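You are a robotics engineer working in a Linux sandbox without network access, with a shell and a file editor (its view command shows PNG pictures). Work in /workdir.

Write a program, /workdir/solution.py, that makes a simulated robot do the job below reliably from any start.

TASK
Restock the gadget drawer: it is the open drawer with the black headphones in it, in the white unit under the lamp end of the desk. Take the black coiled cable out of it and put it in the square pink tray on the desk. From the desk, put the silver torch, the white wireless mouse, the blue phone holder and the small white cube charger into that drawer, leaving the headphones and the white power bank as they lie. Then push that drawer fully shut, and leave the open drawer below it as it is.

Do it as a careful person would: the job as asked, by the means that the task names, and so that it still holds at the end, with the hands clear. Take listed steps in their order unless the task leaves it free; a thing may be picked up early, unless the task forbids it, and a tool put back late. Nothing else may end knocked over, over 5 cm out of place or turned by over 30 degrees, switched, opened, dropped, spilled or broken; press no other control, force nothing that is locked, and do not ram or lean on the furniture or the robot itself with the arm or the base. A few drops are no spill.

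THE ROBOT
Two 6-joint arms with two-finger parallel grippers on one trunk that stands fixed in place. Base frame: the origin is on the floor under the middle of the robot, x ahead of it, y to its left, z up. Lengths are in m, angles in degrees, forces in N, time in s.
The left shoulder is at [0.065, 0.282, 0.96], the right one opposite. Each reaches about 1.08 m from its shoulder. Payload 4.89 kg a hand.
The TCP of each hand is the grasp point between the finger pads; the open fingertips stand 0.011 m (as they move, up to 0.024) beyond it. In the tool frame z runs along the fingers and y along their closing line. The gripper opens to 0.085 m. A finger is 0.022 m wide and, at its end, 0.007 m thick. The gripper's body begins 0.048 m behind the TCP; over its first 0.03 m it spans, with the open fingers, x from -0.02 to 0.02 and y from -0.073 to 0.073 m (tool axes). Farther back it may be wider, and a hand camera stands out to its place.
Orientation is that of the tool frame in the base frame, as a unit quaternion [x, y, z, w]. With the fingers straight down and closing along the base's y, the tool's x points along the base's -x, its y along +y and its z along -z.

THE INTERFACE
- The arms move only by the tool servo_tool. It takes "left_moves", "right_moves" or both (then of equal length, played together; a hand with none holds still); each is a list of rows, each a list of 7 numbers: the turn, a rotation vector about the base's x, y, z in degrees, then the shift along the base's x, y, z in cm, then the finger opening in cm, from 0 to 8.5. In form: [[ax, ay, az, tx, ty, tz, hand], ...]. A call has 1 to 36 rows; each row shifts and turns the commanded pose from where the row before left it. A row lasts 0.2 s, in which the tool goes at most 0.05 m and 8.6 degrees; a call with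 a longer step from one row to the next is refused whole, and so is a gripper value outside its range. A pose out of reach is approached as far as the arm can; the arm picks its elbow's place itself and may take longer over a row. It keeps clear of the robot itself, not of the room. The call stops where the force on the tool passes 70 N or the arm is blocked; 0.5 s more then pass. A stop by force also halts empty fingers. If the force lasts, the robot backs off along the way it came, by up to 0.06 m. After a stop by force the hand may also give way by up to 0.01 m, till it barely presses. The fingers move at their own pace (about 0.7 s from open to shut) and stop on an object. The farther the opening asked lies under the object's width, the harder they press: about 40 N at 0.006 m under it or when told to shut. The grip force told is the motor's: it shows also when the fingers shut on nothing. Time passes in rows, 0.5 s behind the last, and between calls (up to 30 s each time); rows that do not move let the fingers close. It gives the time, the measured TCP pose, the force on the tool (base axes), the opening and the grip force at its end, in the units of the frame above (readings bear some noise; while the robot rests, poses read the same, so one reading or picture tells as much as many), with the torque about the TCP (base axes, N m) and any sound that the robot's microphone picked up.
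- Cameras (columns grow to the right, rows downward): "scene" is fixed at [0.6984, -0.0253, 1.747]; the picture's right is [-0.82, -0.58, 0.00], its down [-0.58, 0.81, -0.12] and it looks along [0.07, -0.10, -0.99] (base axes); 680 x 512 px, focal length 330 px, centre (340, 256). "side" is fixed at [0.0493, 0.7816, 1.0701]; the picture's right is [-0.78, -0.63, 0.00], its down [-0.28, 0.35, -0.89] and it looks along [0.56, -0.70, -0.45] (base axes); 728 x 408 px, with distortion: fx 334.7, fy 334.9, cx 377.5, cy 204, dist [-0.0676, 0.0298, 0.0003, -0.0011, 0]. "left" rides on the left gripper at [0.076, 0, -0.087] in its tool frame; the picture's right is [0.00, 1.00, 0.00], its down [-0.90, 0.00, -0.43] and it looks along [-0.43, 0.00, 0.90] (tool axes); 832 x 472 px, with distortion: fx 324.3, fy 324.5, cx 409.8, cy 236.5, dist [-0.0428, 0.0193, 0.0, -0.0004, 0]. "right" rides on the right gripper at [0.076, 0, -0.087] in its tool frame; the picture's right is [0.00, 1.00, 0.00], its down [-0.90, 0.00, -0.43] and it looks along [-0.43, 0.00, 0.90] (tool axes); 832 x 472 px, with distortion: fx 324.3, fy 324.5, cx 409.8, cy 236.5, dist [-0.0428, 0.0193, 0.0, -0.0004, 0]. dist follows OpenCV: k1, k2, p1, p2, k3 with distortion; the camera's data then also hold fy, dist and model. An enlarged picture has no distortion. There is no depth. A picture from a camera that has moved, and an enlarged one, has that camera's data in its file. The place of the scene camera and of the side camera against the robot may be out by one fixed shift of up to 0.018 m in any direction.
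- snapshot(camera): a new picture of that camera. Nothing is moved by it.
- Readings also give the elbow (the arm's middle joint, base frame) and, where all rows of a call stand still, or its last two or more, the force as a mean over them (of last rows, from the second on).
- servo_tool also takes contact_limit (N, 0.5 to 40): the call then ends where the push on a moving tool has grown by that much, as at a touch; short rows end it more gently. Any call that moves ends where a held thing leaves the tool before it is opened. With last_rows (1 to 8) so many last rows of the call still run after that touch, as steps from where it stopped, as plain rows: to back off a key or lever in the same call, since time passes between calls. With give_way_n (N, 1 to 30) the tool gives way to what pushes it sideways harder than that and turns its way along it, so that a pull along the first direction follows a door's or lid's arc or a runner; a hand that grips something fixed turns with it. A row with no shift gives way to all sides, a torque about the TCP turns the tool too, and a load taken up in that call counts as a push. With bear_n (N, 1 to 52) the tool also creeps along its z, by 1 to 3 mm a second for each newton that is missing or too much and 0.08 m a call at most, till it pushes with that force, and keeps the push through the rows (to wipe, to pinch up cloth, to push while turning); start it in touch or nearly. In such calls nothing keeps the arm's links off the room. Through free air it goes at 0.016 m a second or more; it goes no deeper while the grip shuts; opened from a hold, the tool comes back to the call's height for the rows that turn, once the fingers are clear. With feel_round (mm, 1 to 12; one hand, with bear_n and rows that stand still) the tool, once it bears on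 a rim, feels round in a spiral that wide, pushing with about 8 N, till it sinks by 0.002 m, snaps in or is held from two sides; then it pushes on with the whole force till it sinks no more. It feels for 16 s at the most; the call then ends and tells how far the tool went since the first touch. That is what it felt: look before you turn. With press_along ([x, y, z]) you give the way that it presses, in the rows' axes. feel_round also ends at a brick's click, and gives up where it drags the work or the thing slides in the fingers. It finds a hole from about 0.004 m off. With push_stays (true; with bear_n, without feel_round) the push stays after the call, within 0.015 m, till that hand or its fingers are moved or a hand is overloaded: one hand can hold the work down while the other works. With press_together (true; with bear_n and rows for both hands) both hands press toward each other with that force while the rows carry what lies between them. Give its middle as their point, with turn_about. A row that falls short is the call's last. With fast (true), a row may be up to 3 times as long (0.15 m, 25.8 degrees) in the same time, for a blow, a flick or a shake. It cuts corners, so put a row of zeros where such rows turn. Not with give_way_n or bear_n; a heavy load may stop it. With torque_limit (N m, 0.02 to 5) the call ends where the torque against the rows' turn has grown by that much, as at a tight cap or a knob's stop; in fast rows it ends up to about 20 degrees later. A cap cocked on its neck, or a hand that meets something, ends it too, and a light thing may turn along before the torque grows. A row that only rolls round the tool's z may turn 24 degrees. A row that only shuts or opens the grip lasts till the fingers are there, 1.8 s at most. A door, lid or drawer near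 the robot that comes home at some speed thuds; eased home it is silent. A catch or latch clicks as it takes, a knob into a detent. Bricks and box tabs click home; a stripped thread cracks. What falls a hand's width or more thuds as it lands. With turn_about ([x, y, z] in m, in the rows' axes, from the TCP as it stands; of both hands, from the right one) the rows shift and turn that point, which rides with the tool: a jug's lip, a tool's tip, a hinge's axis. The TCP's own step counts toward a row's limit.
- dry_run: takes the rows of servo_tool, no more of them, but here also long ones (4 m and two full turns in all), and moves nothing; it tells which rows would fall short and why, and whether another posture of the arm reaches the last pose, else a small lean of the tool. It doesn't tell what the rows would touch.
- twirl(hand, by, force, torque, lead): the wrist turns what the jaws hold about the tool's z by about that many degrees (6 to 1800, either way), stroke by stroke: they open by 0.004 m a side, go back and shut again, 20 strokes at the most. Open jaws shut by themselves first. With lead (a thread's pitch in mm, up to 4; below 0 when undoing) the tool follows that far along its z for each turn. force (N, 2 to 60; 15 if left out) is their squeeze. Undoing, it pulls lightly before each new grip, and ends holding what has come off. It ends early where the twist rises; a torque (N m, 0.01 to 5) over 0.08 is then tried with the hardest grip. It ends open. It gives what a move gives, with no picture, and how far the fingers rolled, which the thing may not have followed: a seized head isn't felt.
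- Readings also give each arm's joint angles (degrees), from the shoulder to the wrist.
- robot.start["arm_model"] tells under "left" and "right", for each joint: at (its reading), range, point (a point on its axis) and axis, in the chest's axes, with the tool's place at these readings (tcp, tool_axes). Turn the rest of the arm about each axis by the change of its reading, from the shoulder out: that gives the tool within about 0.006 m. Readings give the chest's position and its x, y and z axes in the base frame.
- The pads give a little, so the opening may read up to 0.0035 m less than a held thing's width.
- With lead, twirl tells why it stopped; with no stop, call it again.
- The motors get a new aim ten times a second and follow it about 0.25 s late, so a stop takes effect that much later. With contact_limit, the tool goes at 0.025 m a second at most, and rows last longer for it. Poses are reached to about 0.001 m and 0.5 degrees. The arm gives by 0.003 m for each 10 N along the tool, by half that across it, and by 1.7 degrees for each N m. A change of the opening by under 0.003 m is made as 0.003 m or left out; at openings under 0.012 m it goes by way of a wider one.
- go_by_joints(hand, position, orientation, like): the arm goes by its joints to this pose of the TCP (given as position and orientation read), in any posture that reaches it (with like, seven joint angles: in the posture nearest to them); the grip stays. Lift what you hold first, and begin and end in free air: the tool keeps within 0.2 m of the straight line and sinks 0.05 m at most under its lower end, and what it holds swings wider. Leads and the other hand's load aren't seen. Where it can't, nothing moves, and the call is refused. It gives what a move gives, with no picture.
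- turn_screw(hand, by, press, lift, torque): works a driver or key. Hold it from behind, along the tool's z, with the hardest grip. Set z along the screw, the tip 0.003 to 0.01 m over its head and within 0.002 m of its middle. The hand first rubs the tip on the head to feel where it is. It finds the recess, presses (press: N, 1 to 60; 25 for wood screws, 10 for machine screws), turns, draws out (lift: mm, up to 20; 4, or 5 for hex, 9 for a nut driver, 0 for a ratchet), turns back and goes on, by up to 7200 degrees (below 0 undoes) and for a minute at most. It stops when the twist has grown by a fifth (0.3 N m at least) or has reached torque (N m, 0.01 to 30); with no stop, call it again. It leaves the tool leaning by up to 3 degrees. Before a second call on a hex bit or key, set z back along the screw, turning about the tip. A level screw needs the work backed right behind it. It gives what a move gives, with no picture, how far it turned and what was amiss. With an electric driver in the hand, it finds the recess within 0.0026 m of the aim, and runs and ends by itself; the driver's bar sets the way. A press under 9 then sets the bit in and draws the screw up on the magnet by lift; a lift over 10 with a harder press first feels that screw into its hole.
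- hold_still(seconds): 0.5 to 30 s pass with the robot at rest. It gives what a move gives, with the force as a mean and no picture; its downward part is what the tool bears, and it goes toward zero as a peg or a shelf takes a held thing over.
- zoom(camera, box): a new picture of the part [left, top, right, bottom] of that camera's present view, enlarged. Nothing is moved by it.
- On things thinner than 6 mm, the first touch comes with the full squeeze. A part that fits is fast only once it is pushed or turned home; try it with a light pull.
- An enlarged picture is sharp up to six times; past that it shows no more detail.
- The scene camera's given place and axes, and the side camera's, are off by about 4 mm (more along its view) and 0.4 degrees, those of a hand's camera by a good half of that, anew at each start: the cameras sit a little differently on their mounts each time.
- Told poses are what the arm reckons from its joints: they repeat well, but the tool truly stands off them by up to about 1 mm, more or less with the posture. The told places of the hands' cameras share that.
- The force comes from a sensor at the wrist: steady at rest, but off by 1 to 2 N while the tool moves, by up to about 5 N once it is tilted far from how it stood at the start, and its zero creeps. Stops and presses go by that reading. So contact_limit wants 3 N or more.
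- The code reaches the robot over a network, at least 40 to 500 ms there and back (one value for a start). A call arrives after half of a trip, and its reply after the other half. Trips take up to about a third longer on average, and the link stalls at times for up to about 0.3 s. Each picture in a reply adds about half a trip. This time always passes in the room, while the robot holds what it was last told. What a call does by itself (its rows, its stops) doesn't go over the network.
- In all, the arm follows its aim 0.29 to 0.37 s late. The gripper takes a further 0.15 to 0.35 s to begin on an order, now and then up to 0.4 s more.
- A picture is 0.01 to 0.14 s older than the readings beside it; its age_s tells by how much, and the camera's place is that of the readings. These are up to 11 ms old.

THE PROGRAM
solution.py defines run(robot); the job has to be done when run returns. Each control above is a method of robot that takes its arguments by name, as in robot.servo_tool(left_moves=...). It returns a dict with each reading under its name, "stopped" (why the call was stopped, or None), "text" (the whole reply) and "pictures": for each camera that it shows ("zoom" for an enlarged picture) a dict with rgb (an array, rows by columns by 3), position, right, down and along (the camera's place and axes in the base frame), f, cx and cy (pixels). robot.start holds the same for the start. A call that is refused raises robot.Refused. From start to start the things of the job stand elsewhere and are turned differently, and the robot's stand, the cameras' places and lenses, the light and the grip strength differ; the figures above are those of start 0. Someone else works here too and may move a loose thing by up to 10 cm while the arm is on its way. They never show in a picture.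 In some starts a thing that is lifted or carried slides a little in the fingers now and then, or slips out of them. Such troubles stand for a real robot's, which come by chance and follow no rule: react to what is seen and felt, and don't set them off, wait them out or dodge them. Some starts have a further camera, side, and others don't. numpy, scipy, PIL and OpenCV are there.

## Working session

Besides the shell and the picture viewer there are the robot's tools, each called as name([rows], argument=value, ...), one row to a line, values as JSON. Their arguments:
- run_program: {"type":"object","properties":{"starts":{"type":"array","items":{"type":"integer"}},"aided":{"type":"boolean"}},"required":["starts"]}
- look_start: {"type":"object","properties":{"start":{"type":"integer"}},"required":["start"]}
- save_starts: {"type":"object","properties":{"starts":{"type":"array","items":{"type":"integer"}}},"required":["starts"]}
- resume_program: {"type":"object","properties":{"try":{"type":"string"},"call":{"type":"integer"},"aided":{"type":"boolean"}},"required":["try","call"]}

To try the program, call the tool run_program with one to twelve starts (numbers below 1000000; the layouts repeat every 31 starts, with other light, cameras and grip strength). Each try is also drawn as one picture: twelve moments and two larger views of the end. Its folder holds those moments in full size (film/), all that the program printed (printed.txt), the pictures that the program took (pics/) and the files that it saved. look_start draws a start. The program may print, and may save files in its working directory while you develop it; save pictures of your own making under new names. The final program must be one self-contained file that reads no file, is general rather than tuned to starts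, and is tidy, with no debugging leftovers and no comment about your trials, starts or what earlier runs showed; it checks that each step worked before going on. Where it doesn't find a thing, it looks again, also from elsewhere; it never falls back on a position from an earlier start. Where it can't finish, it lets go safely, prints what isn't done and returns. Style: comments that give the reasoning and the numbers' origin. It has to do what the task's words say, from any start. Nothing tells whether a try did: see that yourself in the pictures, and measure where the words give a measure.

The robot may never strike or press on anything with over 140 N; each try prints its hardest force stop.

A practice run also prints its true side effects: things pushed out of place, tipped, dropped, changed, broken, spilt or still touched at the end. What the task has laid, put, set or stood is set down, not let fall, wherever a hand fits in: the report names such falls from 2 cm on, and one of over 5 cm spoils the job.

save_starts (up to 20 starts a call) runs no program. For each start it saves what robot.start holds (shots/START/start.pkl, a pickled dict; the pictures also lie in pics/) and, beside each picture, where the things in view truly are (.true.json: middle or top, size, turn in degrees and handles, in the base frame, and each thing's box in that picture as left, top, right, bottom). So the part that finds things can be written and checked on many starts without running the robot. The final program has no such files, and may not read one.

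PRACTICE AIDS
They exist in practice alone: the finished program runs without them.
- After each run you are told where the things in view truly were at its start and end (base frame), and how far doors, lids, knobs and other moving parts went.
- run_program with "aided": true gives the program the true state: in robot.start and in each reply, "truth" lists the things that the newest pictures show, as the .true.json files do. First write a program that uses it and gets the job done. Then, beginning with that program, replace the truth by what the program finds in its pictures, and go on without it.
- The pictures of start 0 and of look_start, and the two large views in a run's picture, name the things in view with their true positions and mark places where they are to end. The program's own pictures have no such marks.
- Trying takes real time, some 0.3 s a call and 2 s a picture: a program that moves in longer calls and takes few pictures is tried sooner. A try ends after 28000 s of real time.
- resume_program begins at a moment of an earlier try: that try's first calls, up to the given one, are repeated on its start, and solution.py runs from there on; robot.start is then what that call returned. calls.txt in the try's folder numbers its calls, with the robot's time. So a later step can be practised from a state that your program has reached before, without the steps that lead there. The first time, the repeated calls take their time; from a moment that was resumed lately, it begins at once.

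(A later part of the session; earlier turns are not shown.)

```bash
cd /workdir; cat dev/p1_core.py; cat dev/p2a.py
```

```text
import itertools
from dataclasses import dataclass, field

import cv2
import numpy as np
from scipy.spatial.transform import Rotation

# ----------------------------------------------------------------------------------------------
# Sizes of the furniture, in metres. Where it stands is found in the pictures at every start.
# The drawer's frame has its origin in the middle of the front's outer face, x into the unit.
# ----------------------------------------------------------------------------------------------
DESK_Z = 0.734
DRAWER_Z = 0.287              # the drawer's floor
WALL_Z = 0.412                # top of its side walls
FRONT_Z = 0.430               # top of its front, beside the grip notch
FRONT_THICK = 0.016
INNER_HALF, OUTER_HALF, FRONT_HALF = 0.145, 0.157, 0.159
OVERHANG = 0.012              # of the desk's edge over the fronts of shut drawers
TRAY_HALF = np.array([0.075, 0.065])
TRAY_HEIGHT, TRAY_WALL, TRAY_FLOOR = 0.030, 0.004, 0.004


class Stuck(Exception):
    """A step cannot be done from the present state."""


class Lost(Stuck):
    """A thing is seen nowhere."""


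# ----------------------------------------------------------------------------------------------
# Geometry. A pose is (x, y, z of the surface under the thing, yaw); a stance of a hand is
# (x, y, z, yaw, pitch, roll) with zero angles for fingers down and the camera on the robot's
# side. Pitch turns about the closing line, so it keeps both pads flat on an upright side.
# ----------------------------------------------------------------------------------------------
FINGERS_DOWN = np.diag([-1.0, 1.0, -1.0])


def wrap(angle, period=360.0):
    return (angle + period / 2) % period - period / 2


def turned(xy, yaw):
    c, s = np.cos(np.radians(yaw)), np.sin(np.radians(yaw))
    xy = np.asarray(xy, float)
    return np.stack([c * xy[..., 0] - s * xy[..., 1], s * xy[..., 0] + c * xy[..., 1]], -1)


def to_world(pose, xy):
    pose = np.asarray(pose, float)
    return pose[..., :2] + turned(xy, pose[..., 3])


def to_local(pose, xy):
    return turned(np.asarray(xy, float)[..., :2] - pose[:2], -pose[3])


def at_height(xy, z):
    xy = np.asarray(xy, float)
    return np.concatenate([xy, np.broadcast_to(z, xy.shape[:-1])[..., None]], -1)


def rectangle(x0, x1, y0, y1):
    return np.array([[x0, y0], [x1, y0], [x1, y1], [x0, y1]], float)


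def circle(x, y, radius, count=16):
    return np.array([x, y]) + turned([radius, 0.0], np.arange(count) * 360.0 / count)


def along_outline(corners, spacing):
    """Evenly spaced points round a polygon."""
    closed = np.vstack([corners, corners[:1]])
    length = np.r_[0, np.cumsum(np.linalg.norm(np.diff(closed, axis=0), axis=1))]
    at = np.linspace(0, length[-1], max(8, int(length[-1] / spacing)), endpoint=False)
    return np.stack([np.interp(at, length, column) for column in closed.T], -1)


def grid(*ranges):
    return np.stack(np.meshgrid(*ranges, indexing="ij"), -1).reshape(-1, len(ranges))


def tool_axes(stance):
    angles = np.asarray(stance, float)[..., 3:] * [1, -1, 1]
    matrices = Rotation.from_euler("ZYX", angles.reshape(-1, 3), degrees=True).as_matrix()
    return (matrices @ FINGERS_DOWN).reshape(angles.shape[:-1] + (3, 3))


def raised(stance, by):
    return stance + np.array([0, 0, by, 0, 0, 0])


def backed(stance, by):
    """The stance drawn back along the fingers."""
    stance = np.array(stance, float)
    stance[..., :3] -= np.asarray(by)[..., None] * tool_axes(stance)[..., 2]
    return stance


def tip_reach(opening):
    """How far the fingertips stand beyond the TCP: they swing forward on their links."""
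    return np.interp(opening, [0, 0.035, 0.06, 0.085], [0.024, 0.023, 0.019, 0.011])


def hand_balls(opening):
    """The hand's outer shape as rows of x, y, z, radius in the tool frame."""
    tip, half = tip_reach(opening), opening / 2
    link_y, link_z = 0.061 + 0.15 * opening, -0.058 - 0.25 * opening
    balls = []
    for side in (-1, 1):
        for x in (-0.011, 0.0, 0.011):
            balls += [[x, side * half, tip, 0], [x, side * (half + 0.007), tip, 0],
                      [x, side * (half + 0.013), tip - 0.006, 0]]
        for x in (-0.017, 0.0, 0.017):
            balls += [[x, side * (half + 0.032), tip - 0.043, 0], [x, side * link_y, link_z, 0]]
        # The camera stands out on one side of the gripper, a socket on the other.
        balls += [[x, side * 0.015, z, 0] for x, z in
                  [(0.066, -0.095), (0.089, -0.083), (0.101, -0.104), (-0.053, -0.084),
                   (0.02, -0.048), (-0.02, -0.048), (0.04, -0.078), (-0.04, -0.078)]]
    balls += [[0, 0, z, 0.04] for z in (-0.118, -0.15, -0.18, -0.21, -0.25, -0.28)]
    return np.array(balls)


# ----------------------------------------------------------------------------------------------
# The things. Outlines are in each thing's own frame, x along its length.
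# ----------------------------------------------------------------------------------------------
@dataclass
class Hold:
    """One way to take a thing: the point between the pads and the hand's yaw on the thing."""
    point: tuple
    turn: float
    width: float
    cost: float = 0.0


@dataclass
class Thing:
    title: str
    outline: np.ndarray
    height: float
    holds: list = field(default_factory=list)
    slot: tuple = None        # where it is best laid, along the drawer, in the drawer's frame
    most_roll: float = 0.0    # of the hand, with the upper fingertip still low on its side


COIL_X, COIL_OUTER, COIL_INNER = -0.020, 0.0355, 0.0255
CABLE, TORCH, MOUSE, HOLDER, CHARGER = "cable", "torch", "mouse", "holder", "charger"
TRAY, HEADPHONES, POWER_BANK, MUG, BOTTLE = "tray", "headphones", "power bank", "mug", "bottle"
GADGETS = (TORCH, MOUSE, HOLDER, CHARGER)


def mirrored(half_outline):
    """A whole outline, anticlockwise, from its left half listed from back to front."""
    half_outline = np.array(half_outline, float)
    return np.vstack([half_outline * [1, -1], half_outline[::-1]])


THINGS = {
    # The coil is pinched by its wall, one finger inside: that needs little room in a corner.
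    CABLE: Thing("black coiled cable",
                 np.vstack([circle(COIL_X, 0, COIL_OUTER + 0.002)[2:-1],
                            [[0.067, -0.018], [0.067, 0.019]]]), 0.014,
                 [Hold((*(turned([0.030, 0], at) + [COIL_X, 0]), 0.008), at + 90, 0.013,
                       0.3 * abs(at) / 90 + 0.5 * (abs(at) == 60))
                  for at in (60, 90, 120, 150, 180, -150, -120, -90, -60)]),
    TORCH: Thing("silver torch",
                 mirrored([[-0.084, 0.015], [0.022, 0.015], [0.048, 0.022], [0.084, 0.022]]), 0.044,
                 [Hold((0, 0, 0.022), 0, 0.030), Hold((-0.015, 0, 0.022), 0, 0.030, 1.5),
                  Hold((-0.035, 0, 0.022), 0, 0.030, 6.0)],
                 (0.125, 0.066), 21),
    MOUSE: Thing("white wireless mouse",
                 mirrored([[-0.053, 0.010], [-0.042, 0.024], [-0.020, 0.032], [0.036, 0.029],
                           [0.053, 0.017]]), 0.035,
                 [Hold((x, 0, 0.015), 0, 0.060, cost) for x, cost in [(-0.004, 0), (0.010, 2),
                                                                      (0.024, 5), (-0.018, 4)]],
                 (0.238, 0.0), 14),
    HOLDER: Thing("blue phone holder",
                  mirrored([[-0.0295, 0.009], [-0.017, 0.023], [0.017, 0.023], [0.0295, 0.009]]),
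                  0.023,
                  [Hold((0, 0, 0.012), 0, 0.046), Hold((0, 0, 0.012), 90, 0.059, 0.6)],
                  (0.125, 0.004), 7),
    CHARGER: Thing("small white cube charger",
                   mirrored([[-0.0225, 0.007], [-0.0075, 0.014], [0.0225, 0.014]]), 0.026,
                   [Hold((0.0075, 0, 0.013), 0, 0.028), Hold((0, 0, 0.013), 90, 0.045, 2.5)],
                   (0.235, -0.075), 14),
    TRAY: Thing("pink tray", rectangle(-1, 1, -1, 1) * TRAY_HALF, TRAY_HEIGHT),
    HEADPHONES: Thing("black headphones",
                      mirrored([[0.0, 0.0], [0.0, 0.048], [-0.092, 0.048], [-0.092, 0.083],
                                [0.04, 0.083], [0.092, 0.03]]), 0.075),
    POWER_BANK: Thing("white power bank", rectangle(-0.070, 0.070, -0.034, 0.034), 0.017),
    MUG: Thing("mug", circle(0, 0, 0.048), 0.097),
    BOTTLE: Thing("bottle", circle(0, 0, 0.040), 0.217),
}


# ----------------------------------------------------------------------------------------------
# Free space
# ----------------------------------------------------------------------------------------------
class HeightMap:
    """The room as seen from above: every cell is solid up to its height.

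    Whatever is clear at one height is then clear above it too, so a hand that fits at the
    bottom of a vertical move fits all the way.
    """
    CELL = 0.002
    ORIGIN = np.array([0.1, -0.9])
    SHAPE = (650, 800)

    def __init__(self):
        self.height = np.full(self.SHAPE, DRAWER_Z, np.float32)      # no hand goes any lower
        self.levels = self.distances = None

    def cells(self, xy):
        index = np.rint((xy[..., :2] - self.ORIGIN) / self.CELL).astype(int)
        return tuple(np.clip(index[..., k], 0, self.SHAPE[k] - 1) for k in (0, 1))

    def add_mask(self, mask, top):
        self.height[mask] = np.maximum(self.height[mask], top)

    def add(self, pose, outline, top):
        corners = (to_world(pose, outline) - self.ORIGIN)[:, ::-1] / self.CELL
        mask = np.zeros(self.SHAPE, np.uint8)
        cv2.fillPoly(mask, [np.rint(corners * 16).astype(np.int32)], 1, shift=4)
        self.add_mask(mask > 0, top)

    def clearance(self, points):
        """Sideways distance from each point to the nearest solid that reaches its height."""
        if self.levels is None:
            self.levels = np.unique(self.height)
            self.distances = np.stack(
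                [cv2.distanceTransform((self.height < level).astype(np.uint8), cv2.DIST_L2, 5)
                 for level in self.levels] + [np.full(self.SHAPE, 1e3, np.float32)])
        level = np.searchsorted(self.levels, points[..., 2])
        return self.distances[(level, *self.cells(points))] * self.CELL


# ----------------------------------------------------------------------------------------------
# One arm: its reach, and how it is moved
# ----------------------------------------------------------------------------------------------
class Arm:
    def __init__(self, name, link):
        self.name, self.link = name, link
        self.opening = 0.085
        model = link.robot.start["arm_model"][name]
        point, axis = np.array(model["point"]), np.array(model["axis"])
        across = axis[1]

        def in_plane(a, b):
            return np.linalg.norm(np.cross(a - b, across))

        self.shoulder = point[0] + link.robot.start["chest position"]
        self.upper, self.fore = in_plane(point[3], point[1]), in_plane(point[4], point[3])
        self.offset = (point[6] - point[0]) @ across
        self.wrist = abs((point[6] - point[5]) @ axis[5])
        self.tool = abs((np.array(model["tcp"]) - point[5]) @ axis[6])

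    def reading(self, key):
        return self.link.state[f"{self.name}_{key}"]

    @property
    def stance(self):
        axes = Rotation.from_quat(self.reading("orientation")).as_matrix()
        angles = Rotation.from_matrix(axes @ FINGERS_DOWN).as_euler("ZYX", degrees=True)
        return self.unwound(np.r_[self.reading("position"), angles * [1, -1, 1]])

    def posture(self, stances):
        """Solves the arm, elbow up as it starts, for an array of stances.

        Returns a cost that grows toward the end of its reach (infinite beyond it or a joint's
        range), balls round its wrist and forearm, and its heading.
        """
        axes = tool_axes(stances)
        fingers = axes[..., 2]
        centre = stances[..., :3] - self.tool * fingers
        x, y, _ = np.moveaxis(centre - self.shoulder, -1, 0)
        heading = np.arctan2(y, x) - np.arcsin(np.clip(self.offset / np.hypot(x, y), -1, 1))
        out = np.stack([np.cos(heading), np.sin(heading), 0 * heading], -1)
        across = np.cross([0, 0, 1], out)
        link = np.cross(fingers, across)
        link /= np.linalg.norm(link, axis=-1, keepdims=True)
        knuckle = centre - self.wrist * link
        wrist = knuckle - self.offset * across
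        radial, rise = ((wrist - self.shoulder) * out).sum(-1), wrist[..., 2] - self.shoulder[2]
        cos_bend = ((radial ** 2 + rise ** 2 - self.upper ** 2 - self.fore ** 2)
                    / (2 * self.upper * self.fore))
        bend = np.arccos(np.clip(cos_bend, -1, 1))
        lift = np.arctan2(radial, rise) - np.arctan2(self.fore * np.sin(bend),
                                                     self.upper + self.fore * np.cos(bend))
        elbow = self.shoulder + self.upper * (np.sin(lift)[..., None] * out
                                              + np.cos(lift)[..., None] * [0, 0, 1])
        flex = lift + bend + np.arctan2(link[..., 2], (link * out).sum(-1))
        spin = np.arccos(np.clip(-(axes[..., 0] * link).sum(-1), -1, 1))
        lift, bend, flex, spin = np.degrees([lift, bend, flex, spin])
        balls = np.stack([(centre + knuckle) / 2, knuckle, (knuckle + wrist) / 2, wrist,
                          0.75 * wrist + 0.25 * elbow, (wrist + elbow) / 2, elbow], -2)
        # The limits keep some degrees off the ends of the joints' ranges, and the wrist off the
        # plate that the arms stand on.
        at_plate = ((balls[..., 0] < np.interp(balls[..., 2], [0.64, 0.70], [0.16, 0.235]))
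                    & (abs(balls[..., 2] - 0.78) < 0.135))
        fits = ((bend > 11) & (bend < 158) & (lift < 109) & (flex < 255) & (spin < 168)
                & ~at_plate[..., :4].any(-1))
        cost = (np.maximum(0, 32 - bend) / 10) ** 2 + (np.maximum(0, spin - 100) / 60) ** 2
        return np.where(fits, cost, np.inf), balls, np.degrees(heading)

    def unwound(self, stance):
        """The same stance with the yaw that the last joint reaches without passing its stop."""
        heading = self.posture(stance)[2]
        stance = stance.copy()
        stance[..., 3] = heading + wrap(stance[..., 3] - heading)
        return stance

    def room(self, world, stances, opening, load=None, headroom=0.002):
        """Cost of the postures, and the least clearance of hand, wrist and load in each."""
        cost, links, _ = self.posture(stances)
        room = np.zeros(cost.shape)
        fits = np.isfinite(cost)
        balls = hand_balls(opening)
        if load is not None:
            balls = np.vstack([balls, np.c_[load, np.zeros(len(load))]])
        chosen = stances[fits]
        points = chosen[:, None, :3] + balls[:, :3] @ np.swapaxes(tool_axes(chosen), -1, -2)
        points = np.concatenate([points, links[fits]], 1)
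        radius = np.r_[balls[:, 3], np.full(links.shape[-2], 0.06)]
        points[..., 2] -= radius + headroom
        room[fits] = (world.clearance(points) - radius).min(-1, initial=1.0)
        return cost, room
< truncated lines 327-410 >
...NT = np.array([0.076, 0, -0.087])
    AXES = np.array([[0, 1, 0], [-0.9026, 0, -0.4305], [-0.4305, 0, 0.9026]])
    # Edges of an open finger's pad as they appear in pictures, in the tool frame: from, to, and
    # the way to the brighter side.
    PAD_EDGES = np.array([[[-0.0126, 0.0435, -0.020], [-0.0126, 0.0435, 0.007], [-1, 0, 0]],
                          [[-0.0070, 0.0435, 0.0128], [0.0070, 0.0435, 0.0128], [0, 0, 1]],
                          [[0.0085, 0.0457, -0.022], [0.0085, 0.0457, 0.007], [0, 1, 0]],
                          [[0.0045, 0.0465, -0.0242], [0.0045, 0.0495, -0.0242], [1, 0, 0]]])

    def __init__(self, picture):
        self.focal = np.array([picture["f"], picture.get("fy", picture["f"])])
        self.centre = np.array([picture["cx"], picture["cy"]])
        self.distortion = picture.get("dist", [0.0] * 5)
        self.shift = np.zeros(3)
        self.samples = []

    def pixels(self, rays):
        x, y, depth = np.moveaxis(rays, -1, 0)
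        x, y = (np.clip(value / np.maximum(depth, 1e-3), -2, 2) for value in (x, y))
        k1, k2, p1, p2, k3 = self.distortion
        r2 = x * x + y * y
        bulge = 1 + r2 * (k1 + r2 * (k2 + r2 * k3)) + 2 * (p1 * y + p2 * x)
        pixels = np.stack([x * bulge + p2 * r2, y * bulge + p1 * r2], -1) * self.focal + self.centre
        return pixels.astype(np.float32)

    def calibrate(self, picture):
        """Takes a picture of the open fingers. The brightest of a few has nothing dark behind them."""
        if len(self.samples) == 3:
            return
        self.samples.append(picture["rgb"].mean(2, dtype=np.float32))
        grey = blurred(np.max(self.samples, 0), 1.0)
        points = both_sides(np.vstack([np.linspace(a, b, 10) + side * 0.0005 * normal
                                       for side in (1, -1) for a, b, normal in self.PAD_EDGES]))
        self.shift = np.zeros(3)
        for steps in (np.arange(-10, 11) * 0.0008, np.arange(-4, 5) * 0.0002):
            shifts = self.shift + grid(steps, steps, steps)
            where = self.pixels((points - self.MOUNT - shifts[:, None]) @ self.AXES.T)
            values = cv2.remap(grey, where, None, cv2.INTER_LINEAR).reshape(len(shifts), 2, 2, -1)
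            contrast = np.sqrt(np.maximum(0, values[:, :, 0] - values[:, :, 1]))
            self.shift = shifts[contrast.mean((1, 2)).argmax()]

    def unhidden(self, shape, opening):
        """Mask of the pixels that the hand itself leaves free."""
        tip, half = tip_reach(opening), opening / 2
        pad = grid([-0.013, 0.009], [half + 0.001, half + 0.009], [tip + 0.002, tip - 0.036])
        back = grid([-0.010, 0.008], [half + 0.005, half + 0.017], [tip - 0.012, tip - 0.04])
        joint = grid([-0.019, 0.016], [half + 0.002, half + 0.028], [tip - 0.044])
        root = grid([-0.019, 0.016], [0.008, 0.066 + 0.15 * opening], [-0.062 - 0.25 * opening])
        palm = grid([-0.018, 0.018], [0, 0.04], [-0.052, -0.06])
        mask = np.ones(shape, np.float32)
        for part, side in itertools.product((pad, back, np.vstack([joint, root]), palm), (1, -1)):
            corners = self.pixels((part * [1, side, 1] - self.MOUNT - self.shift) @ self.AXES.T)
            cv2.fillConvexPoly(mask, cv2.convexHull(corners.astype(np.int32)), 0)
        return cv2.erode(mask, np.ones((7, 7)))


class View:
    """One picture of a hand's camera."""

    def __init__(self, camera, picture, opening):
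        self.camera, self.told_position = camera, picture["position"]
        self.axes = np.array([picture[key] for key in ("right", "down", "along")])
        rgb = picture["rgb"].astype(np.float32)
        self.unhidden = camera.unhidden(rgb.shape[:2], opening)
        # Desk and drawer are white, and fill much of every picture: they give the exposure and
        # the colour cast.
        pixels = rgb[::4, ::4][self.unhidden[::4, ::4] > 0]
        pale = (np.ptp(pixels, axis=1) < 0.16 * pixels.max(1)) & (pixels.min(1) > 90)
        pixels = pixels[pale] if pale.sum() > 200 else pixels
        unclipped = pixels[pixels.max(1) <= max(250, np.percentile(pixels.max(1), 10))]
        cast = np.median(unclipped / unclipped.mean(1, keepdims=True).clip(1), axis=0)
        balanced = rgb / (cast * np.median(pixels)).astype(np.float32)
        # Where the picture is burnt out its colour means nothing.
        burnt = ramp(rgb.min(2, keepdims=True), 228, 245)
        self.rgb = blurred(balanced + burnt * (balanced.mean(2, keepdims=True) - balanced), 0.6)

    @property
    def position(self):
        return self.told_position + self.camera.AXES @ self.camera.shift @ self.axes

    def project(self, points):
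        return self.camera.pixels((points - self.position) @ self.axes.T)

    def hide(self, name, pose):
        """Leaves out of the picture from now on what a thing covers."""
        outline = to_world(pose, THINGS[name].outline * 1.1)
        corners = np.vstack([at_height(outline, pose[2] + z) for z in (0, THINGS[name].height)])
        hull = cv2.convexHull(self.project(corners).astype(np.int32))
        cv2.fillConvexPoly(self.unhidden, hull, 0)


def slope(layer, sigma, faint):
    """Direction of rise at edges, about 1 long wherever the rise is well over faint.

    White things on white have no strong edges, so any clear one counts in full. The part of a
    rise that is much wider than sigma is taken off: that is the soft shadow round every thing.
    """
    band = blurred(layer, sigma) - 0.9 * blurred(layer, 3 * sigma)
    rise = (cv2.Sobel(band, -1, 1, 0) + 1j * cv2.Sobel(band, -1, 0, 1)) * (sigma / 8)
    size = abs(rise)
    around = cv2.dilate(size, np.ones((1 + 2 * int(2 * sigma),) * 2))
    return rise * size / (around ** 2 + faint ** 2)


class Sheet:
    """A view laid flat on a level plane, a pixel to the millimetre, as maps of what is seen."""
    PIXEL = 0.001

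    def __init__(self, view, z, low, high):
        self.z, self.corner = z, as_complex(low)
        self.nadir, self.altitude = as_complex(view.position), np.float32(view.position[2] - z)
        x, y = np.meshgrid(*(np.arange(a, b, self.PIXEL) for a, b in zip(low, high)))
        where = view.project(np.stack([x, y, np.full_like(x, z)], -1))
        rgb = cv2.remap(view.rgb, where, None, cv2.INTER_LINEAR, borderMode=cv2.BORDER_REPLICATE)
        seen = cv2.erode(cv2.remap(view.unhidden, where, None, cv2.INTER_NEAREST), np.ones((5, 5)))
        grey, warmth = rgb.mean(2), rgb[..., 0] - rgb[..., 2]
        closed = cv2.morphologyEx(grey, cv2.MORPH_CLOSE, np.ones((9, 9)))
        opened = cv2.morphologyEx(grey, cv2.MORPH_OPEN, np.ones((5, 5)))
        band = blurred(grey, 1.5) - blurred(grey, 7)
        red, green, blue = cv2.split(blurred(rgb, 0.8))
        top = np.maximum(np.maximum(red, green), blue)
        scale = top + 0.1
        colourful = (top - np.minimum(np.minimum(red, green), blue)) / scale
        maps = dict(
            seen=np.ones_like(seen),
            glow=np.clip(band / (np.sqrt(blurred(band * band, 6)) + 0.008), -1, 1),
            seam=blurred(ramp(1 - grey / (closed + 0.01), 0.06, 0.25), 0.7),
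            groove=blurred(ramp(cv2.morphologyEx(grey, cv2.MORPH_CLOSE, np.ones((5, 5))) - grey, 0.02, 0.07), 0.7),
            glint=blurred(ramp(grey - opened, 0.012, 0.05), 0.7),
            dark=ramp(top, 0.62, 0.42),
            tint=ramp(colourful, 0.09, 0.17),
            gaudy=ramp(colourful, 0.35, 0.45),
            blue=ramp((blue - red) / scale, 0.2, 0.35),
            pink=ramp((red - green) / scale, 0.07, 0.16),
            rose=ramp((np.minimum(red, blue) - green) / scale, 0.015, 0.045),
            green=ramp((green - np.maximum(red, blue)) / scale, 0.06, 0.16))
        # The soft maps let a rough search, in steps of some millimetres, still find things.
        self.maps = {}
        for soft, sigma in ((False, 1.2), (True, 2.4)):
            layers = {name: blurred(layer, 2) if soft else layer for name, layer in maps.items()}
            brighter, warmer = slope(grey, sigma, 0.004), slope(warmth, sigma, 0.008)
            if not soft:
                # With its angle doubled, a slope no longer tells the bright side from the dark.
                doubled = brighter ** 2 / (abs(brighter) + 0.05)
            layers.update(brighter=brighter, darker=-brighter, warmer=warmer, cooler=-warmer,
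                          edge=blurred(doubled.real, 2 * soft + 0.6) + 1j * blurred(doubled.imag, 2 * soft + 0.6),
                          busy=ramp(cv2.dilate(abs(brighter), np.ones((3, 3))), 0.4, 0.8))
            self.maps.update({(name, soft): layer * seen for name, layer in layers.items()})
        self.rgb = rgb

    def cover(self, layer, outline, height):
        """Paints into a layer what an upright thing covers."""
        zooms = np.array([[1], [self.altitude / (self.altitude - height)]])
        places = ((as_complex(outline) - self.nadir) * zooms + self.nadir - self.corner).ravel() / self.PIXEL
        cv2.fillConvexPoly(layer, cv2.convexHull(np.c_[places.real, places.imag].astype(np.int32)), 1)

    def mean_near(self, name, side, places):
        """A map's mean in squares round some places."""
        if (name, side) not in self.maps:
            self.maps[name, side] = cv2.blur(self.maps[name, False], (int(side / self.PIXEL),) * 2)
        padded = np.pad(places, (0, -len(places) % 100)).reshape(-1, 100)     # for cv2.remap
        return self.read(name, padded, side).ravel()[:len(places)]

    def vote(self, places):
        """How much this view counts at some places: near views count most."""
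        places = places - self.nadir
        return (0.02 + self.mean_near("seen", 0.04, places)) / (abs(places) ** 2 + self.altitude ** 2) ** 2

    def read(self, name, places, soft=False):
        """A map's values at a table of places, given from the point under the camera."""
        layer = self.maps[name, soft]
        where = ((places + (self.nadir - self.corner)) * (1 / self.PIXEL)).astype(np.complex64)
        values = cv2.remap(layer[..., None].view(np.float32), where[..., None].view(np.float32),
                           None, cv2.INTER_LINEAR)
        return values.view(layer.dtype).reshape(places.shape)


def dotted(corners, spacing):
    """Points along a line, and the normals on its right: outward, if it runs anticlockwise."""
    corners = as_complex(corners)
    sides = np.diff(corners)
    ends = np.cumsum(abs(sides))
    count = max(2, round(ends[-1] / spacing))
    at = (np.arange(count, dtype=np.float32) + 0.5) / count * ends[-1]
    side = np.searchsorted(ends, at)
    direction = sides[side] / abs(sides[side])
    return corners[1:][side] - (ends[side] - at) * direction, -1j * direction


class Rim:
    """Lines of a thing's silhouette, and how the picture changes in crossing them inward.

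    Its profile lists (inset, height) pairs; the camera sees whichever stands out farthest.
    """

    def __init__(self, lines, profile, change, weight, spacing=0.005):
        self.points, self.normals = np.hstack([dotted(corners, spacing) for corners in lines])
        self.profile, self.change, self.weight = np.array(profile, np.float32), change, weight

    def rate(self, sheet, at, turn, lift, soft):
        thin = slice(None, None, 2 if soft and len(self.points) > 16 else 1)
        normal, foot = self.normals[thin] * turn, at + self.points[thin] * turn
        out = (foot * normal.conj()).real
        rim = farthest = None
        for inset, height in self.profile:
            zoom = sheet.altitude / (sheet.altitude - height - lift)
            layer, reach = (foot - inset * normal) * zoom, (out - inset) * zoom
            rim = layer if rim is None else np.where(reach > farthest, layer, rim)
            farthest = reach if farthest is None else np.maximum(reach, farthest)
        inward = normal ** 2 if self.change == "edge" else -normal
        rating = (sheet.read(self.change, rim, soft) * inward.conj()).real
        return rating.mean(1), sheet.read("seen", rim, soft).mean(1)


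class Marks:
    """Points on or beside a thing, as x, y, height, where a map should be high, or low."""

    def __init__(self, points, colour, weight):
        points = np.array(points, np.float32)
        self.points, self.heights = as_complex(points), points[:, 2]
        self.colour, self.weight = colour, weight

    def rate(self, sheet, at, turn, lift, soft):
        places = (at + self.points * turn) * (sheet.altitude / (sheet.altitude - self.heights - lift))
        return sheet.read(self.colour, places, soft).mean(1), sheet.read("seen", places, soft).mean(1)


def likeness(parts, sheets, poses, soft=False, detail=False):
    """How well a thing in each of the poses explains the sheets, from about 0 to 1."""
    poses = np.asarray(poses, np.float32).reshape(-1, 4)
    centres, turns = as_complex(poses), np.exp(1j * np.radians(poses[:, 3]))
    votes = np.array([sheet.vote(centres) for sheet in sheets])
    votes /= votes.max(0)
    sums = np.zeros((len(parts), 2, len(poses)), np.float32)
    for sheet, vote in zip(sheets, votes):
        chosen = np.flatnonzero(vote > (0.7 if soft else 0.25))
        if len(chosen):
            where = (centres[chosen, None] - sheet.nadir, turns[chosen, None], poses[chosen, 2:3] - np.float32(sheet.z))
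            for total, part in zip(sums, parts):
                total[:, chosen] += vote[chosen] * np.array(part.rate(sheet, *where, soft))
    # What is hidden speaks neither for nor against a pose, as long as most of it is seen.
    ratings = sums[:, 0] / np.maximum(sums[:, 1], 0.7)
    if detail: return ratings, sums[:, 1]
    return np.array([part.weight for part in parts]) @ ratings


def refined(parts, sheets, pose, size):
    """Climbs from a pose to the best one near it. Size is how far the thing's ends stand out."""
    for step in (0.002, 0.001, 0.0005):
        moves = grid(*[np.arange(-2, 3)] * 2, [0], np.arange(-2, 3)) * [step, step, 0, np.degrees(step / size)]
        for _ in range(3):
            ratings = likeness(parts, sheets, pose + moves)
            pose = pose + moves[ratings.argmax()]
            if abs(moves[ratings.argmax()] / moves.max(0).clip(1e-9)).max() < 1:
                break
    return pose, ratings.max()


def best_fits(parts, sheets, poses, size, period=360.0, most=6, doubt=lambda poses: 0.0):
    """The best few distinct fits near any of the poses, as (pose, likeness), the best first."""
    ratings = np.concatenate([likeness(parts, sheets, some, True) - doubt(some)
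                              for some in np.array_split(poses, 1 + len(poses) // 3000)])
    fits = []
    for _ in range(most):
        start = poses[ratings.argmax()]
        pose, rating = refined(parts, sheets, start, size)
        fits.append((pose, rating - np.max(doubt(pose[None]))))
        ratings[(np.linalg.norm(poses[:, :2] - start[:2], axis=1) < 0.01)
                & (abs(wrap(poses[:, 3] - start[3], period)) < np.degrees(0.014 / size))] = -9
    return sorted(fits, key=lambda fit: -fit[1])
```

```bash
cd /workdir; sed -n 322,390p dev/p1_core.py; sed -n 1,25p dev/p2a.py; cat dev/p2b.py
```

```text
        points = np.concatenate([points, links[fits]], 1)
        radius = np.r_[balls[:, 3], np.full(links.shape[-2], 0.06)]
        points[..., 2] -= radius + headroom
        room[fits] = (world.clearance(points) - radius).min(-1, initial=1.0)
        return cost, room

    def rows(self, path, step):
        """Rows for servo_tool through the stances of a path, easing in and out of each leg."""
        stances = [path[0]]
        for a, b in zip(path, path[1:]):
            size = max(np.linalg.norm(b[:3] - a[:3]) / step, np.abs(b[3:] - a[3:]).sum() / 8.0)
            if size > 0.02:
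                ramp = [0.4] if size > 1.5 else []
                count = max(1, int(np.ceil(size - 2 * sum(ramp))))
                share = np.cumsum(ramp + [1.0] * count + ramp)
                stances += [a + (b - a) * part for part in share / share[-1]]
        stances = np.array(stances if len(stances) > 1 else stances * 2)
        axes = tool_axes(stances)
        turns = Rotation.from_matrix(axes[1:] @ np.swapaxes(axes[:-1], 1, 2))
        return np.c_[turns.as_rotvec(degrees=True), np.diff(stances[:, :3], axis=0) * 100,
                     np.full(len(turns), self.opening * 100)].tolist()

    def can_follow(self, path):
        """Asks the robot itself, which knows its own body better than the model above."""
        rows = self.rows(path, 0.045)
        if len(rows) > 36:
            rows = self.merged(rows, -(-len(rows) // 36))
        reply = self.link.robot.dry_run(**{f"{self.name}_moves": rows})
        return "fall short" not in reply["text"]

    @staticmethod
    def merged(rows, count):
        result = []
        for first in range(0, len(rows), count):
            part = np.array(rows[first:first + count])
            turn = Rotation.identity()
            for row in part:
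                turn = Rotation.from_rotvec(row[:3], degrees=True) * turn
            result.append([*turn.as_rotvec(degrees=True), *part[:, 3:6].sum(0), part[-1, 6]])
        return np.array(result).tolist()

    def follow(self, path, step=0.045, **options):
        """Moves through the stances. False if the robot stopped or fell short on the way."""
        rows = self.rows([self.stance] + [self.unwound(stance) for stance in path], step)
        for first in range(0, len(rows), 36):
            reply = self.link.servo(**{f"{self.name}_moves": rows[first:first + 36]}, **options)
            if reply["stopped"] or "out of reach" in reply["text"]:
                return False
        return True

    def set_opening(self, opening):
        self.opening = float(np.clip(opening, 0, 0.085))
        self.link.servo(**{f"{self.name}_moves": [[0, 0, 0, 0, 0, 0, self.opening * 100]]})

    def grips(self):
        """Whether something keeps the fingers from the opening that they were told."""
        return self.reading("gripper_width") > self.opening + 0.003


class Link:
    """The robot, with its latest readings."""

    def __init__(self, robot):
        self.robot, self.state = robot, robot.start

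    def servo(self, **arguments):
        self.state = self.robot.servo_tool(**arguments)
        return self.state


# ----------------------------------------------------------------------------------------------
# Pictures. Places in a level plane are complex numbers x + iy here, which keeps turning short.
# ----------------------------------------------------------------------------------------------
def as_complex(xy):
    xy = np.asarray(xy, np.float32)
    return xy[..., 0] + 1j * xy[..., 1]


def ramp(value, low, high):
    return np.clip((value - low) / (high - low), 0, 1)


def blurred(image, sigma):
    return cv2.GaussianBlur(image, (0, 0), sigma)


class Camera:
    """A hand's camera. It sits a few millimetres off its told place; its own fingers show how."""
    MOUNT = np.array([0.076, 0, -0.087])
    AXES = np.array([[0, 1, 0], [-0.9026, 0, -0.4305], [-0.4305, 0, 0.9026]])
    # Edges of an open finger's pad as they appear in pictures, in the tool frame: from, to, and
    # the way to the brighter side.
    PAD_EDGES = np.array([[[-0.0126, 0.0435, -0.020], [-0.0126, 0.0435, 0.007], [-1, 0, 0]],


def line(corners, spacing=0.004):
    """Points along a line of (x, y, height) corners."""
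    corners = np.array(corners, float)
    length = np.r_[0, np.cumsum(np.linalg.norm(np.diff(corners, axis=0), axis=1))]
    at = np.linspace(0, length[-1], 2 + int(length[-1] / spacing))
    return np.stack([np.interp(at, length, column) for column in corners.T], -1)


def both_sides(points):
    return np.vstack([points, np.array(points) * [1, -1, 1]])


def loop(corners):
    return [np.vstack([corners, corners[:1]])]


def flanks(left):
    """The two sides of a thing, from the left one listed from back to front."""
    return np.split(mirrored(left), 2)


def upright(low, high):
    return [(0, low), (0, high)]


def round_bar(radius, axis):
    return [(radius * (1 - np.cos(a)), axis + radius * np.sin(a)) for a in np.radians([-35, 0, 35])]


@dataclass
class Looks:
    """How a thing appears. The hint (map, side of a square, least mean) limits the search."""
    parts: list
    hint: tuple
    least: float              # likeness from which it counts as seen
    period: float = 360.0     # it looks the same after this turn


MOUSE_BASE = mirrored([[-0.053, 0.006], [-0.048, 0.018], [-0.042, 0.024], [-0.030, 0.030], [-0.015, 0.032],
                       [0.006, 0.030], [0.030, 0.029], [0.042, 0.026], [0.050, 0.019], [0.053, 0.008]])
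MOUSE_SHELL = both_sides(line([(-0.034, 0.005, 0.030), (-0.018, 0.010, 0.034), (0.0, 0.014, 0.031),
                               (0.040, 0.014, 0.019)], 0.01))
TORCH_BODY = flanks([(-0.078, 0.0148), (0.020, 0.0148)])
TORCH_HEAD = flanks([(0.024, 0.015), (0.044, 0.022), (0.078, 0.022)])
TORCH_BACK = [(-0.075, 0, 0.030), (-0.045, 0, 0.031), (-0.015, 0, 0.033), (0.024, 0, 0.036), (0.038, 0, 0.041)]
CHARGER_BODY = loop(rectangle(-0.008, 0.022, -0.014, 0.014))
CHARGER_TOP = grid([-0.002, 0.016], [-0.008, 0.008], [0.026])
LOOKS = {
    CABLE: Looks([
        Rim(loop(circle(COIL_X, 0, COIL_OUTER, 32)), upright(0.003, 0.011), "darker", 0.3, 0.007),
        Rim(loop(circle(COIL_X, 0, COIL_INNER, 32)[::-1]), upright(0.003, 0.011), "darker", 0.25, 0.007),
        Rim(loop(rectangle(0.031, 0.055, 0.0055, 0.0175)) + loop(rectangle(0.031, 0.055, -0.0165, -0.0085)),
            upright(0.002, 0.008), "darker", 0.3, 0.006),
        Marks(at_height(circle(COIL_X, 0, 0.030, 8), 0.008), "dark", 0.1),
        Marks(grid([0.037, 0.049], [0.0115, -0.0125], [0.006]), "dark", 0.15)],
        ("dark", 0.04, 0.06), 0.33),
    # Silver on a glaring desk may be the brighter or the darker. The grooves round the torch's
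    # head show in any light, and unlike the button however it has rolled.
    TORCH: Looks([
        Rim(TORCH_BODY, round_bar(0.0148, 0.0175), "edge", 0.15, 0.008),
        Rim(TORCH_HEAD, round_bar(0.02, 0.022), "edge", 0.25, 0.008),
        Rim(TORCH_HEAD, round_bar(0.02, 0.022), "brighter", 0.15, 0.008),
        Rim([[(-0.081, 0.008), (-0.081, -0.008)]], upright(0.004, 0.027), "edge", 0.15),
        Rim([[(0.080, -0.01), (0.080, 0.01)]], upright(0.004, 0.043), "edge", 0.1),
        Rim([[(x, -0.011), (x, 0.011)] for x in (0.048, 0.053, 0.059, 0.064)], [(0, 0.042)], "edge", 0.15, 0.007),
        Marks(both_sides([(x, y, z) for x in (0.050, 0.056, 0.062) for y, z in [(0.004, 0.044), (0.012, 0.041)]]), "groove", 0.3),
        Marks(both_sides(line([(-0.075, 0.017, 0.016), (0.02, 0.017, 0.02)], 0.02)), "glow", -0.15),
        Rim(loop(rectangle(-0.003, 0.016, -0.001, 0.010)), [(0, 0.035)], "darker", 0.1),
        Marks(grid([0.002, 0.011], [0.002, 0.007], [0.035]), "dark", 0.1),
        Marks(TORCH_BACK, "tint", -0.5),
        Marks(TORCH_BACK, "dark", -0.2)],
        ("busy", 0.04, 0.1), 0.34),
    MOUSE: Looks([
        Rim(loop(MOUSE_BASE), [(0, 0.004), (0, 0.010), (0.006, 0.022)], "brighter", 0.2, 0.007),
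        Marks(both_sides(np.vstack([
            line([(-0.034, 0.0255, 0.020), (-0.018, 0.0285, 0.023), (0.007, 0.026, 0.022)], 0.008),
            line([(-0.043, 0.003, 0.022), (-0.041, 0.010, 0.022), (-0.030, 0.020, 0.026)], 0.008),
            line([(0.013, 0.0225, 0.024), (0.036, 0.022, 0.018)], 0.008)])), "seam", 0.4),
        Marks(both_sides(line([(-0.005, 0.001, 0.034), (0.0, 0.0045, 0.034), (0.018, 0.0065, 0.030),
                               (0.036, 0.0055, 0.022)], 0.008)), "seam", 0.25),
        Marks([(0.004, 0, 0.034), (0.010, 0, 0.032), (0.023, 0, 0.030), (0.032, 0, 0.026),
               (0.040, 0, 0.021), (0.048, 0, 0.016)], "seam", 0.25),
        Marks(MOUSE_SHELL, "seam", -0.6),
        Marks(MOUSE_SHELL, "dark", -1.0),
        Marks(MOUSE_SHELL[::3], "tint", -0.6)],
        ("seam", 0.04, 0.08), 0.36),
    HOLDER: Looks([Rim(loop(THINGS[HOLDER].outline), upright(0, 0.023), "cooler", 0.7),
                   Marks(grid([-0.018, 0, 0.018], [-0.012, 0.012], [0.012]), "blue", 0.3)],
                  ("blue", 0.02, 0.4), 0.3, 180),
    # Prongs that point away are hidden behind the bright body, so brightness there speaks for them.
    CHARGER: Looks([
        Rim(CHARGER_BODY, upright(0.002, 0.024), "brighter", 0.6, 0.003),
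        Rim(CHARGER_BODY, upright(0.002, 0.024), "edge", 0.3, 0.003),
        Marks(grid([-0.015, -0.018, -0.021], [-0.0063, 0.0063], [0.014]), "glint", 0.35),
        Marks(grid([-0.015, -0.018, -0.021], [0], [0.014]), "glint", -0.1),
        Marks(grid([-0.013, -0.017], [0], [0.013]), "glow", 0.05),
        Marks(at_height(along_outline(rectangle(-0.013, 0.027, -0.019, 0.019), 0.012), 0.012), "glow", -0.1),
        Marks(CHARGER_TOP, "tint", -0.5),
        Marks(CHARGER_TOP, "dark", -0.5),
        Marks(CHARGER_TOP, "seam", -0.2)],
        ("busy", 0.05, 0.05), 0.34),
    TRAY: Looks([Rim(loop(THINGS[TRAY].outline), [(0.004, 0), (0, TRAY_HEIGHT)], "warmer", 0.8, 0.008),
                 Marks(at_height(along_outline(THINGS[TRAY].outline * 0.85, 0.04), 0.015), "pink", 0.2)],
                ("pink", 0.11, 0.5), 0.4, 180),
    POWER_BANK: Looks([
        Rim(loop(THINGS[POWER_BANK].outline), upright(0.003, 0.013), "brighter", 0.5, 0.007),
        Marks(at_height(along_outline(rectangle(-0.072, 0.072, -0.036, 0.036), 0.012), 0.006), "glow", -0.4),
        Marks(at_height(along_outline(rectangle(-0.065, 0.065, -0.029, 0.029), 0.02), 0.015), "glow", 0.2),
        Marks(grid([-0.03, 0, 0.03], [-0.02, 0.02], [0.016]), "busy", -0.3)],
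        ("seen", 0.09, 0.3), 0.4, 180),
    HEADPHONES: Looks([
        Rim(flanks([(-0.085, 0.081), (-0.025, 0.083)]), upright(0.02, 0.055), "darker", 0.25, 0.01),
        Rim([side[::-1] for side in flanks([(-0.085, 0.050), (-0.025, 0.051)])], upright(0.015, 0.06), "darker", 0.25, 0.01),
        Rim([[(-0.092, 0.072), (-0.092, 0.054)], [(-0.092, -0.054), (-0.092, -0.072)]], round_bar(0.036, 0.036), "darker", 0.15),
        Marks(both_sides(grid([-0.075, -0.035], [0.066], [0.04])), "dark", 0.2),
        Marks(both_sides([(0.0, 0.074, 0.036), (0.045, 0.052, 0.036), (0.07, 0.015, 0.036)]), "dark", 0.2),
        Marks(grid([-0.07, -0.03], [-0.02, 0.02], [0.03]), "dark", -0.4)],
        ("dark", 0.16, 0.12), 0.4),
    # These two are round, and only ever seen from the robot's side.
    MUG: Looks([Rim([circle(0, 0, 0.039)[3:14]], [(0.008, 0), (0, 0.095)], "warmer", 0.6),
                Marks(grid([-0.03], [-0.015, 0.015], [0.01, 0.045, 0.08]), "rose", 0.4)],
               ("rose", 0.05, 0.5), 0.4, 1),
    BOTTLE: Looks([Marks(at_height(circle(0, 0, 0.032, 24)[8:17], 0.072), "green", 1.0),
                   Marks(at_height(circle(0, 0, 0.032, 24)[9:16], 0.056), "green", -0.5)],
                  ("green", 0.08, 0.01), 0.3, 1),
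}
# The furniture is whiter and cooler than the brown floor beside it.
DRAWER_LOOKS = [
    part for change in ("brighter", "cooler") for part in (
        Rim(flanks([(0.02, OUTER_HALF), (0.26, OUTER_HALF)]), [(0, WALL_Z - DRAWER_Z)], change, 0.3, 0.02),
        Rim(flanks([(-0.07, OUTER_HALF), (-0.01, OUTER_HALF)]), [(0, WALL_Z - DRAWER_Z)], change, -0.15, 0.015),
        Rim([[(0, 0.15), (0, 0.08)], [(0, -0.08), (0, -0.15)]], [(0, 0.138)], change, 0.2, 0.01))]
DESK_LOOKS = [Rim([[(0, -0.25), (0, -0.6)]], upright(-0.03, 0), change, 0.5, 0.01) for change in ("brighter", "cooler")]
SHUT_LOOKS = [Rim([[(0, 0.13), (0, -0.13)]], [(0, -0.007)], "brighter", 1.0)]
```

```bash
cd /workdir; cat dev/p2c.py
```

```text
# ----------------------------------------------------------------------------------------------
# Finding things
# ----------------------------------------------------------------------------------------------
STEP = 0.004                  # of the rough search; the soft maps forgive half of it
MOVED = 0.12                  # how far round its last place a thing is sought: 10 cm and a margin
SURE = 0.12                   # likeness over the least that it takes to overrule what was known
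# The plainest things come first: what they explain is not taken for a white thing later.
ON_DESK = (TRAY, MUG, BOTTLE, HOLDER, MOUSE, CABLE, TORCH, CHARGER)
IN_DRAWER = (HEADPHONES, POWER_BANK, CABLE, HOLDER, MOUSE, TORCH, CHARGER)


def size_of(name):
    return np.linalg.norm(THINGS[name].outline, axis=1).max()


def sheets_round(views, pose, reach):
    return [Sheet(view, pose[2], pose[:2] - reach, pose[:2] + reach) for view in views]


def apart(name, pose, other):
    """The farthest that a point of the thing lies from where it would in the other pose."""
    turn = np.radians(wrap(pose[3] - other[3], LOOKS[name].period))
    return np.linalg.norm(pose[:3] - other[:3]) + abs(turn) * size_of(name)


class Eyes:
    """Takes pictures, and keeps the room up to date with them."""

    def __init__(self, link, room):
        self.link, self.room = link, room
        self.cameras = {}
        self.ratings = {}         # the likeness with which each thing was last seen
        self.misses = []          # names of things that were sought in vain
        self.mistakes = []        # (name, pose) where a thing turned out not to be

    def look(self, arm):
        picture = self.link.robot.snapshot(camera=arm.name)["pictures"][arm.name]
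        camera = self.cameras.setdefault(arm.name, Camera(picture))
        opening = arm.reading("gripper_width")
        if opening > 0.083:
            camera.calibrate(picture)
        return View(camera, picture, opening)

    # The furniture --------------------------------------------------------------------------
    def find_furniture(self, views):
        """Seeks an open drawer anywhere in the left arm's reach, then the desk's edge behind it."""
        sheets = [Sheet(view, WALL_Z, (0.05, -0.3), (0.9, 0.8)) for view in views]
        poses = grid(np.arange(0.15, 0.6, 0.005), np.arange(-0.05, 0.55, 0.005), [DRAWER_Z],
                     np.arange(-12, 12.1, 1.5))
        drawer, rating = best_fits(DRAWER_LOOKS, sheets, poses, 0.25, most=12)[0]
        poses = np.array([np.r_[to_world(drawer, [x, 0]), DESK_Z, drawer[3]]
                          for x in np.arange(0.2, 0.5, 0.001)])
        ratings = likeness(DESK_LOOKS, sheets_round(views, poses[150] - [0, 0.4, 0, 0], 0.35), poses)
        if min(rating, ratings.max()) < 0.3:
            return False
        self.room.drawer, self.room.desk = drawer, poses[ratings.argmax()]
        return True

    def drawer_gap(self, view):
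        """How far the lower edge of the drawer's front is seen to stand out from the unit."""
        gaps = np.arange(-0.02, 0.3, 0.001)
        poses = np.array([np.r_[to_world(self.room.desk, [OVERHANG - gap, 0]), self.room.drawer[2:]]
                          for gap in gaps])
        return gaps[likeness(SHUT_LOOKS, sheets_round([view], poses[150], 0.25), poses).argmax()]

    # One thing ------------------------------------------------------------------------------
    def doubt(self, name):
        """Rates poses down that reach into other things, proved wrong, or are far from the last."""
        last = self.room.poses.get(name)
        world = self.room.heights(name, clutter=False)
        outline = along_outline(THINGS[name].outline, 0.02)
        points = np.vstack([0.85 * outline, 0.4 * outline[::2]])

        def rate(poses):
            under = world.height[world.cells(to_world(poses[:, None], points))]
            total = 0.6 * (abs(under - poses[:, 2:3]) > 0.006).mean(1)
            if last is not None:
                total += 0.08 * (np.linalg.norm(poses[:, :3] - last[:3], axis=1) > 0.025)
            for thing, pose in self.mistakes:
                total += 0.15 * (thing == name) * (np.linalg.norm(poses[:, :3] - pose[:3], axis=1) < 0.02)
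            return total

        return rate

    def find(self, name, sheets, places):
        """The likeliest pose of a thing near any of the places, with its likeness."""
        looks, size, z = LOOKS[name], size_of(name), sheets[0].z
        colour, side, least = looks.hint
        promise = 0
        for sheet in sheets:
            zoom = sheet.altitude / (sheet.altitude - THINGS[name].height / 2)
            hint = sheet.mean_near(colour, side, (as_complex(places) - sheet.nadir) * zoom)
            promise += sheet.vote(as_complex(places)) * (hint - least)
        places = places[promise > 0]
        if not len(places):
            return None, 0.0
        turns = np.linspace(0, looks.period, 1 + int(np.radians(looks.period) * size / 0.009), False)
        poses = np.c_[np.repeat(places, len(turns), 0), np.tile(grid([z], turns), (len(places), 1))]
        pose, rating = best_fits(looks.parts, sheets, poses, size, looks.period, doubt=self.doubt(name))[0]
        if name != TRAY and self.room.floor_at(pose) != z:
            pose[2] = self.room.floor_at(pose)
            pose = refined(looks.parts, sheets, pose, size)[0]
        return pose, rating

    def find_near(self, name, view, pose):
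        steps = np.arange(-MOVED, MOVED, STEP)
        centre = np.r_[pose[:2], DESK_Z if pose[2] > WALL_Z else DRAWER_Z]
        return self.find(name, sheets_round([view], centre, MOVED + 0.13), pose[:2] + grid(steps, steps))

    def fit_at(self, name, view, pose):
        """The fit nearest to a pose, its likeness, and the share of the thing that is in sight."""
        sheet, = sheets_round([view], pose, size_of(name) + 0.08)
        outline = at_height(to_world(pose, THINGS[name].outline), pose[2] + THINGS[name].height / 2)
        in_sight = cv2.remap(view.unhidden, view.project(outline[None]), None, cv2.INTER_NEAREST)
        return (*refined(LOOKS[name].parts, [sheet], pose, size_of(name)), in_sight.mean())

    def least(self, name):
        """The likeness asked of a thing. Each time that it is missed, a little less will do."""
        return LOOKS[name].least - 0.04 * min(self.misses.count(name), 3)

    def note(self, name, pose, rating, margin=0.0):
        """Believes a fit if it is good enough, and says whether it was."""
        good = rating >= self.least(name) + margin
        if good:
            self.room.poses[name], self.ratings[name] = pose, rating
        return good

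    def forget(self, name, mistaken=False):
        pose = self.room.poses.pop(name, None)
        self.room.set_down.discard(name)
        if mistaken and pose is not None:
            self.misses.append(name)
            self.mistakes.append((name, pose))

    def update(self, name, view):
        """Finds a thing anew in a close picture. It may have been moved since the last one."""
        if not self.note(name, *self.find_near(name, view, self.room.poses[name])):
            self.forget(name, mistaken=True)
        self.refresh(view, name)

    def still_there(self, name, view):
        pose, rating, _ = self.fit_at(name, view, self.room.poses[name])
        return rating > 0.8 * self.least(name) and apart(name, pose, self.room.poses[name]) < 0.01

    def confirm(self, name, view):
        """Looks at a thing that was set down. A white one may be lost in the glare of a white floor."""
        self.refresh(view, name)
        pose = self.room.poses[name]
        seen = (self.note(name, *self.fit_at(name, view, pose)[:2])
                or self.note(name, *self.find_near(name, view, pose), SURE))
        if not seen and name not in (TORCH, CHARGER):
            self.forget(name)

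    def update_held(self, held, stance, view):
        """The cable turns a little in the fingers, and has only millimetres to spare in the tray."""
        pose = held.pose_at(stance)
        if held.name == CABLE:
            fit, rating, _ = self.fit_at(CABLE, view, pose)
            if rating > LOOKS[CABLE].least:
                held.pose, held.stance = fit, stance
        view.hide(held.name, pose)
        self.refresh(view)

    # All things -----------------------------------------------------------------------------
    def refresh(self, view, skip=None):
        """Notes which of the things close under the camera have clearly been moved."""
        for name, pose in list(self.room.poses.items()):
            offset = view.position - pose[:3]
            if name in (skip, MUG, BOTTLE) or not np.hypot(*offset[:2]) / 1.2 < offset[2] < 0.45:
                continue
            fit, rating, in_sight = self.fit_at(name, view, pose)
            if in_sight < 0.6:
                continue
            if rating < LOOKS[name].least + SURE:
                other, better = self.find_near(name, view, pose)
                if better > rating + 2 * SURE:
                    fit, rating = other, better
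            if in_sight > 0.9 and apart(name, fit, pose) > 0.012 or apart(name, fit, pose) > 0.03:
                self.note(name, fit, rating, SURE)

    def survey(self, views, names, frame, x_range, y_range):
        """Seeks things all over a part of a surface. Of two fits of a thing the better one counts."""
        corners = to_world(frame, rectangle(*x_range, *y_range))
        sheets = [Sheet(view, frame[2], corners.min(0) - 0.08, corners.max(0) + 0.14) for view in views]
        places = to_world(frame, grid(np.arange(*x_range, STEP), np.arange(*y_range, STEP)))
        for name in names:
            pose, rating = self.find(name, sheets, places)
            if name not in self.room.poses or rating > self.ratings[name]:
                self.note(name, pose, rating)
        return sheets

    def survey_drawer(self, views, names):
        room = self.room
        sheet = Sheet(views[0], WALL_Z, room.drawer[:2] - 0.25, room.drawer[:2] + 0.35)
        drawer, rating = refined(DRAWER_LOOKS, [sheet], room.drawer, 0.25)
        if rating > 0.4:
            room.drawer = drawer
        depth = to_local(room.drawer, room.desk)[0]
        self.survey(views, [name for name in IN_DRAWER if name in names], room.drawer,
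                    (0.025, depth), (-0.135, 0.135))

    def survey_desk(self, views, names):
        """Covers the desk as far as the arms reach, and marks what else lies there as clutter."""
        sheets = self.survey(views, [name for name in ON_DESK if name in names], self.room.desk,
                             (-0.01, 0.37), (-0.95, 0.19))
        cells = HeightMap.ORIGIN + HeightMap.CELL * np.indices(HeightMap.SHAPE).transpose(1, 2, 0)
        x, y = np.moveaxis(to_local(self.room.desk, cells), -1, 0)
        chosen = (x > 0.012) & (x < 0.45) & (y > -1.0) & (y < 0.175)
        places = as_complex(cells[chosen])
        votes = marks = 1e-6
        for sheet in sheets:
            covered = np.zeros_like(sheet.maps["seen", False])
            for name, pose in self.room.poses.items():
                if pose[2] >= DESK_Z:
                    sheet.cover(covered, to_world(pose, THINGS[name].outline), THINGS[name].height)
            free = sheet.maps["seen", False] * (1 - cv2.dilate(covered, np.ones((15, 15))))
            odd = np.max([sheet.maps[colour, False] for colour in
                          ("dark", "gaudy", "rose", "blue", "green", "busy")], 0)
            sheet.maps["free", False], sheet.maps["odd", False] = free, odd * free
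            lifted = (places - sheet.nadir) * sheet.altitude / (sheet.altitude - 0.008)
            votes += sheet.vote(places) * sheet.mean_near("free", 0.003, lifted)
            marks += sheet.vote(places) * sheet.mean_near("odd", 0.003, lifted)
        mask = np.zeros(HeightMap.SHAPE, np.uint8)
        mask[chosen] = marks > 0.6 * votes + 1e-5
        # Closing fills a white pen between its edges; opening drops the mere outline of a flat mat.
        for operation, cells in ((cv2.MORPH_CLOSE, 11), (cv2.MORPH_OPEN, 7)):
            mask = cv2.morphologyEx(mask, operation, cv2.getStructuringElement(cv2.MORPH_ELLIPSE, (cells, cells)))
        self.room.clutter = mask > 0
```

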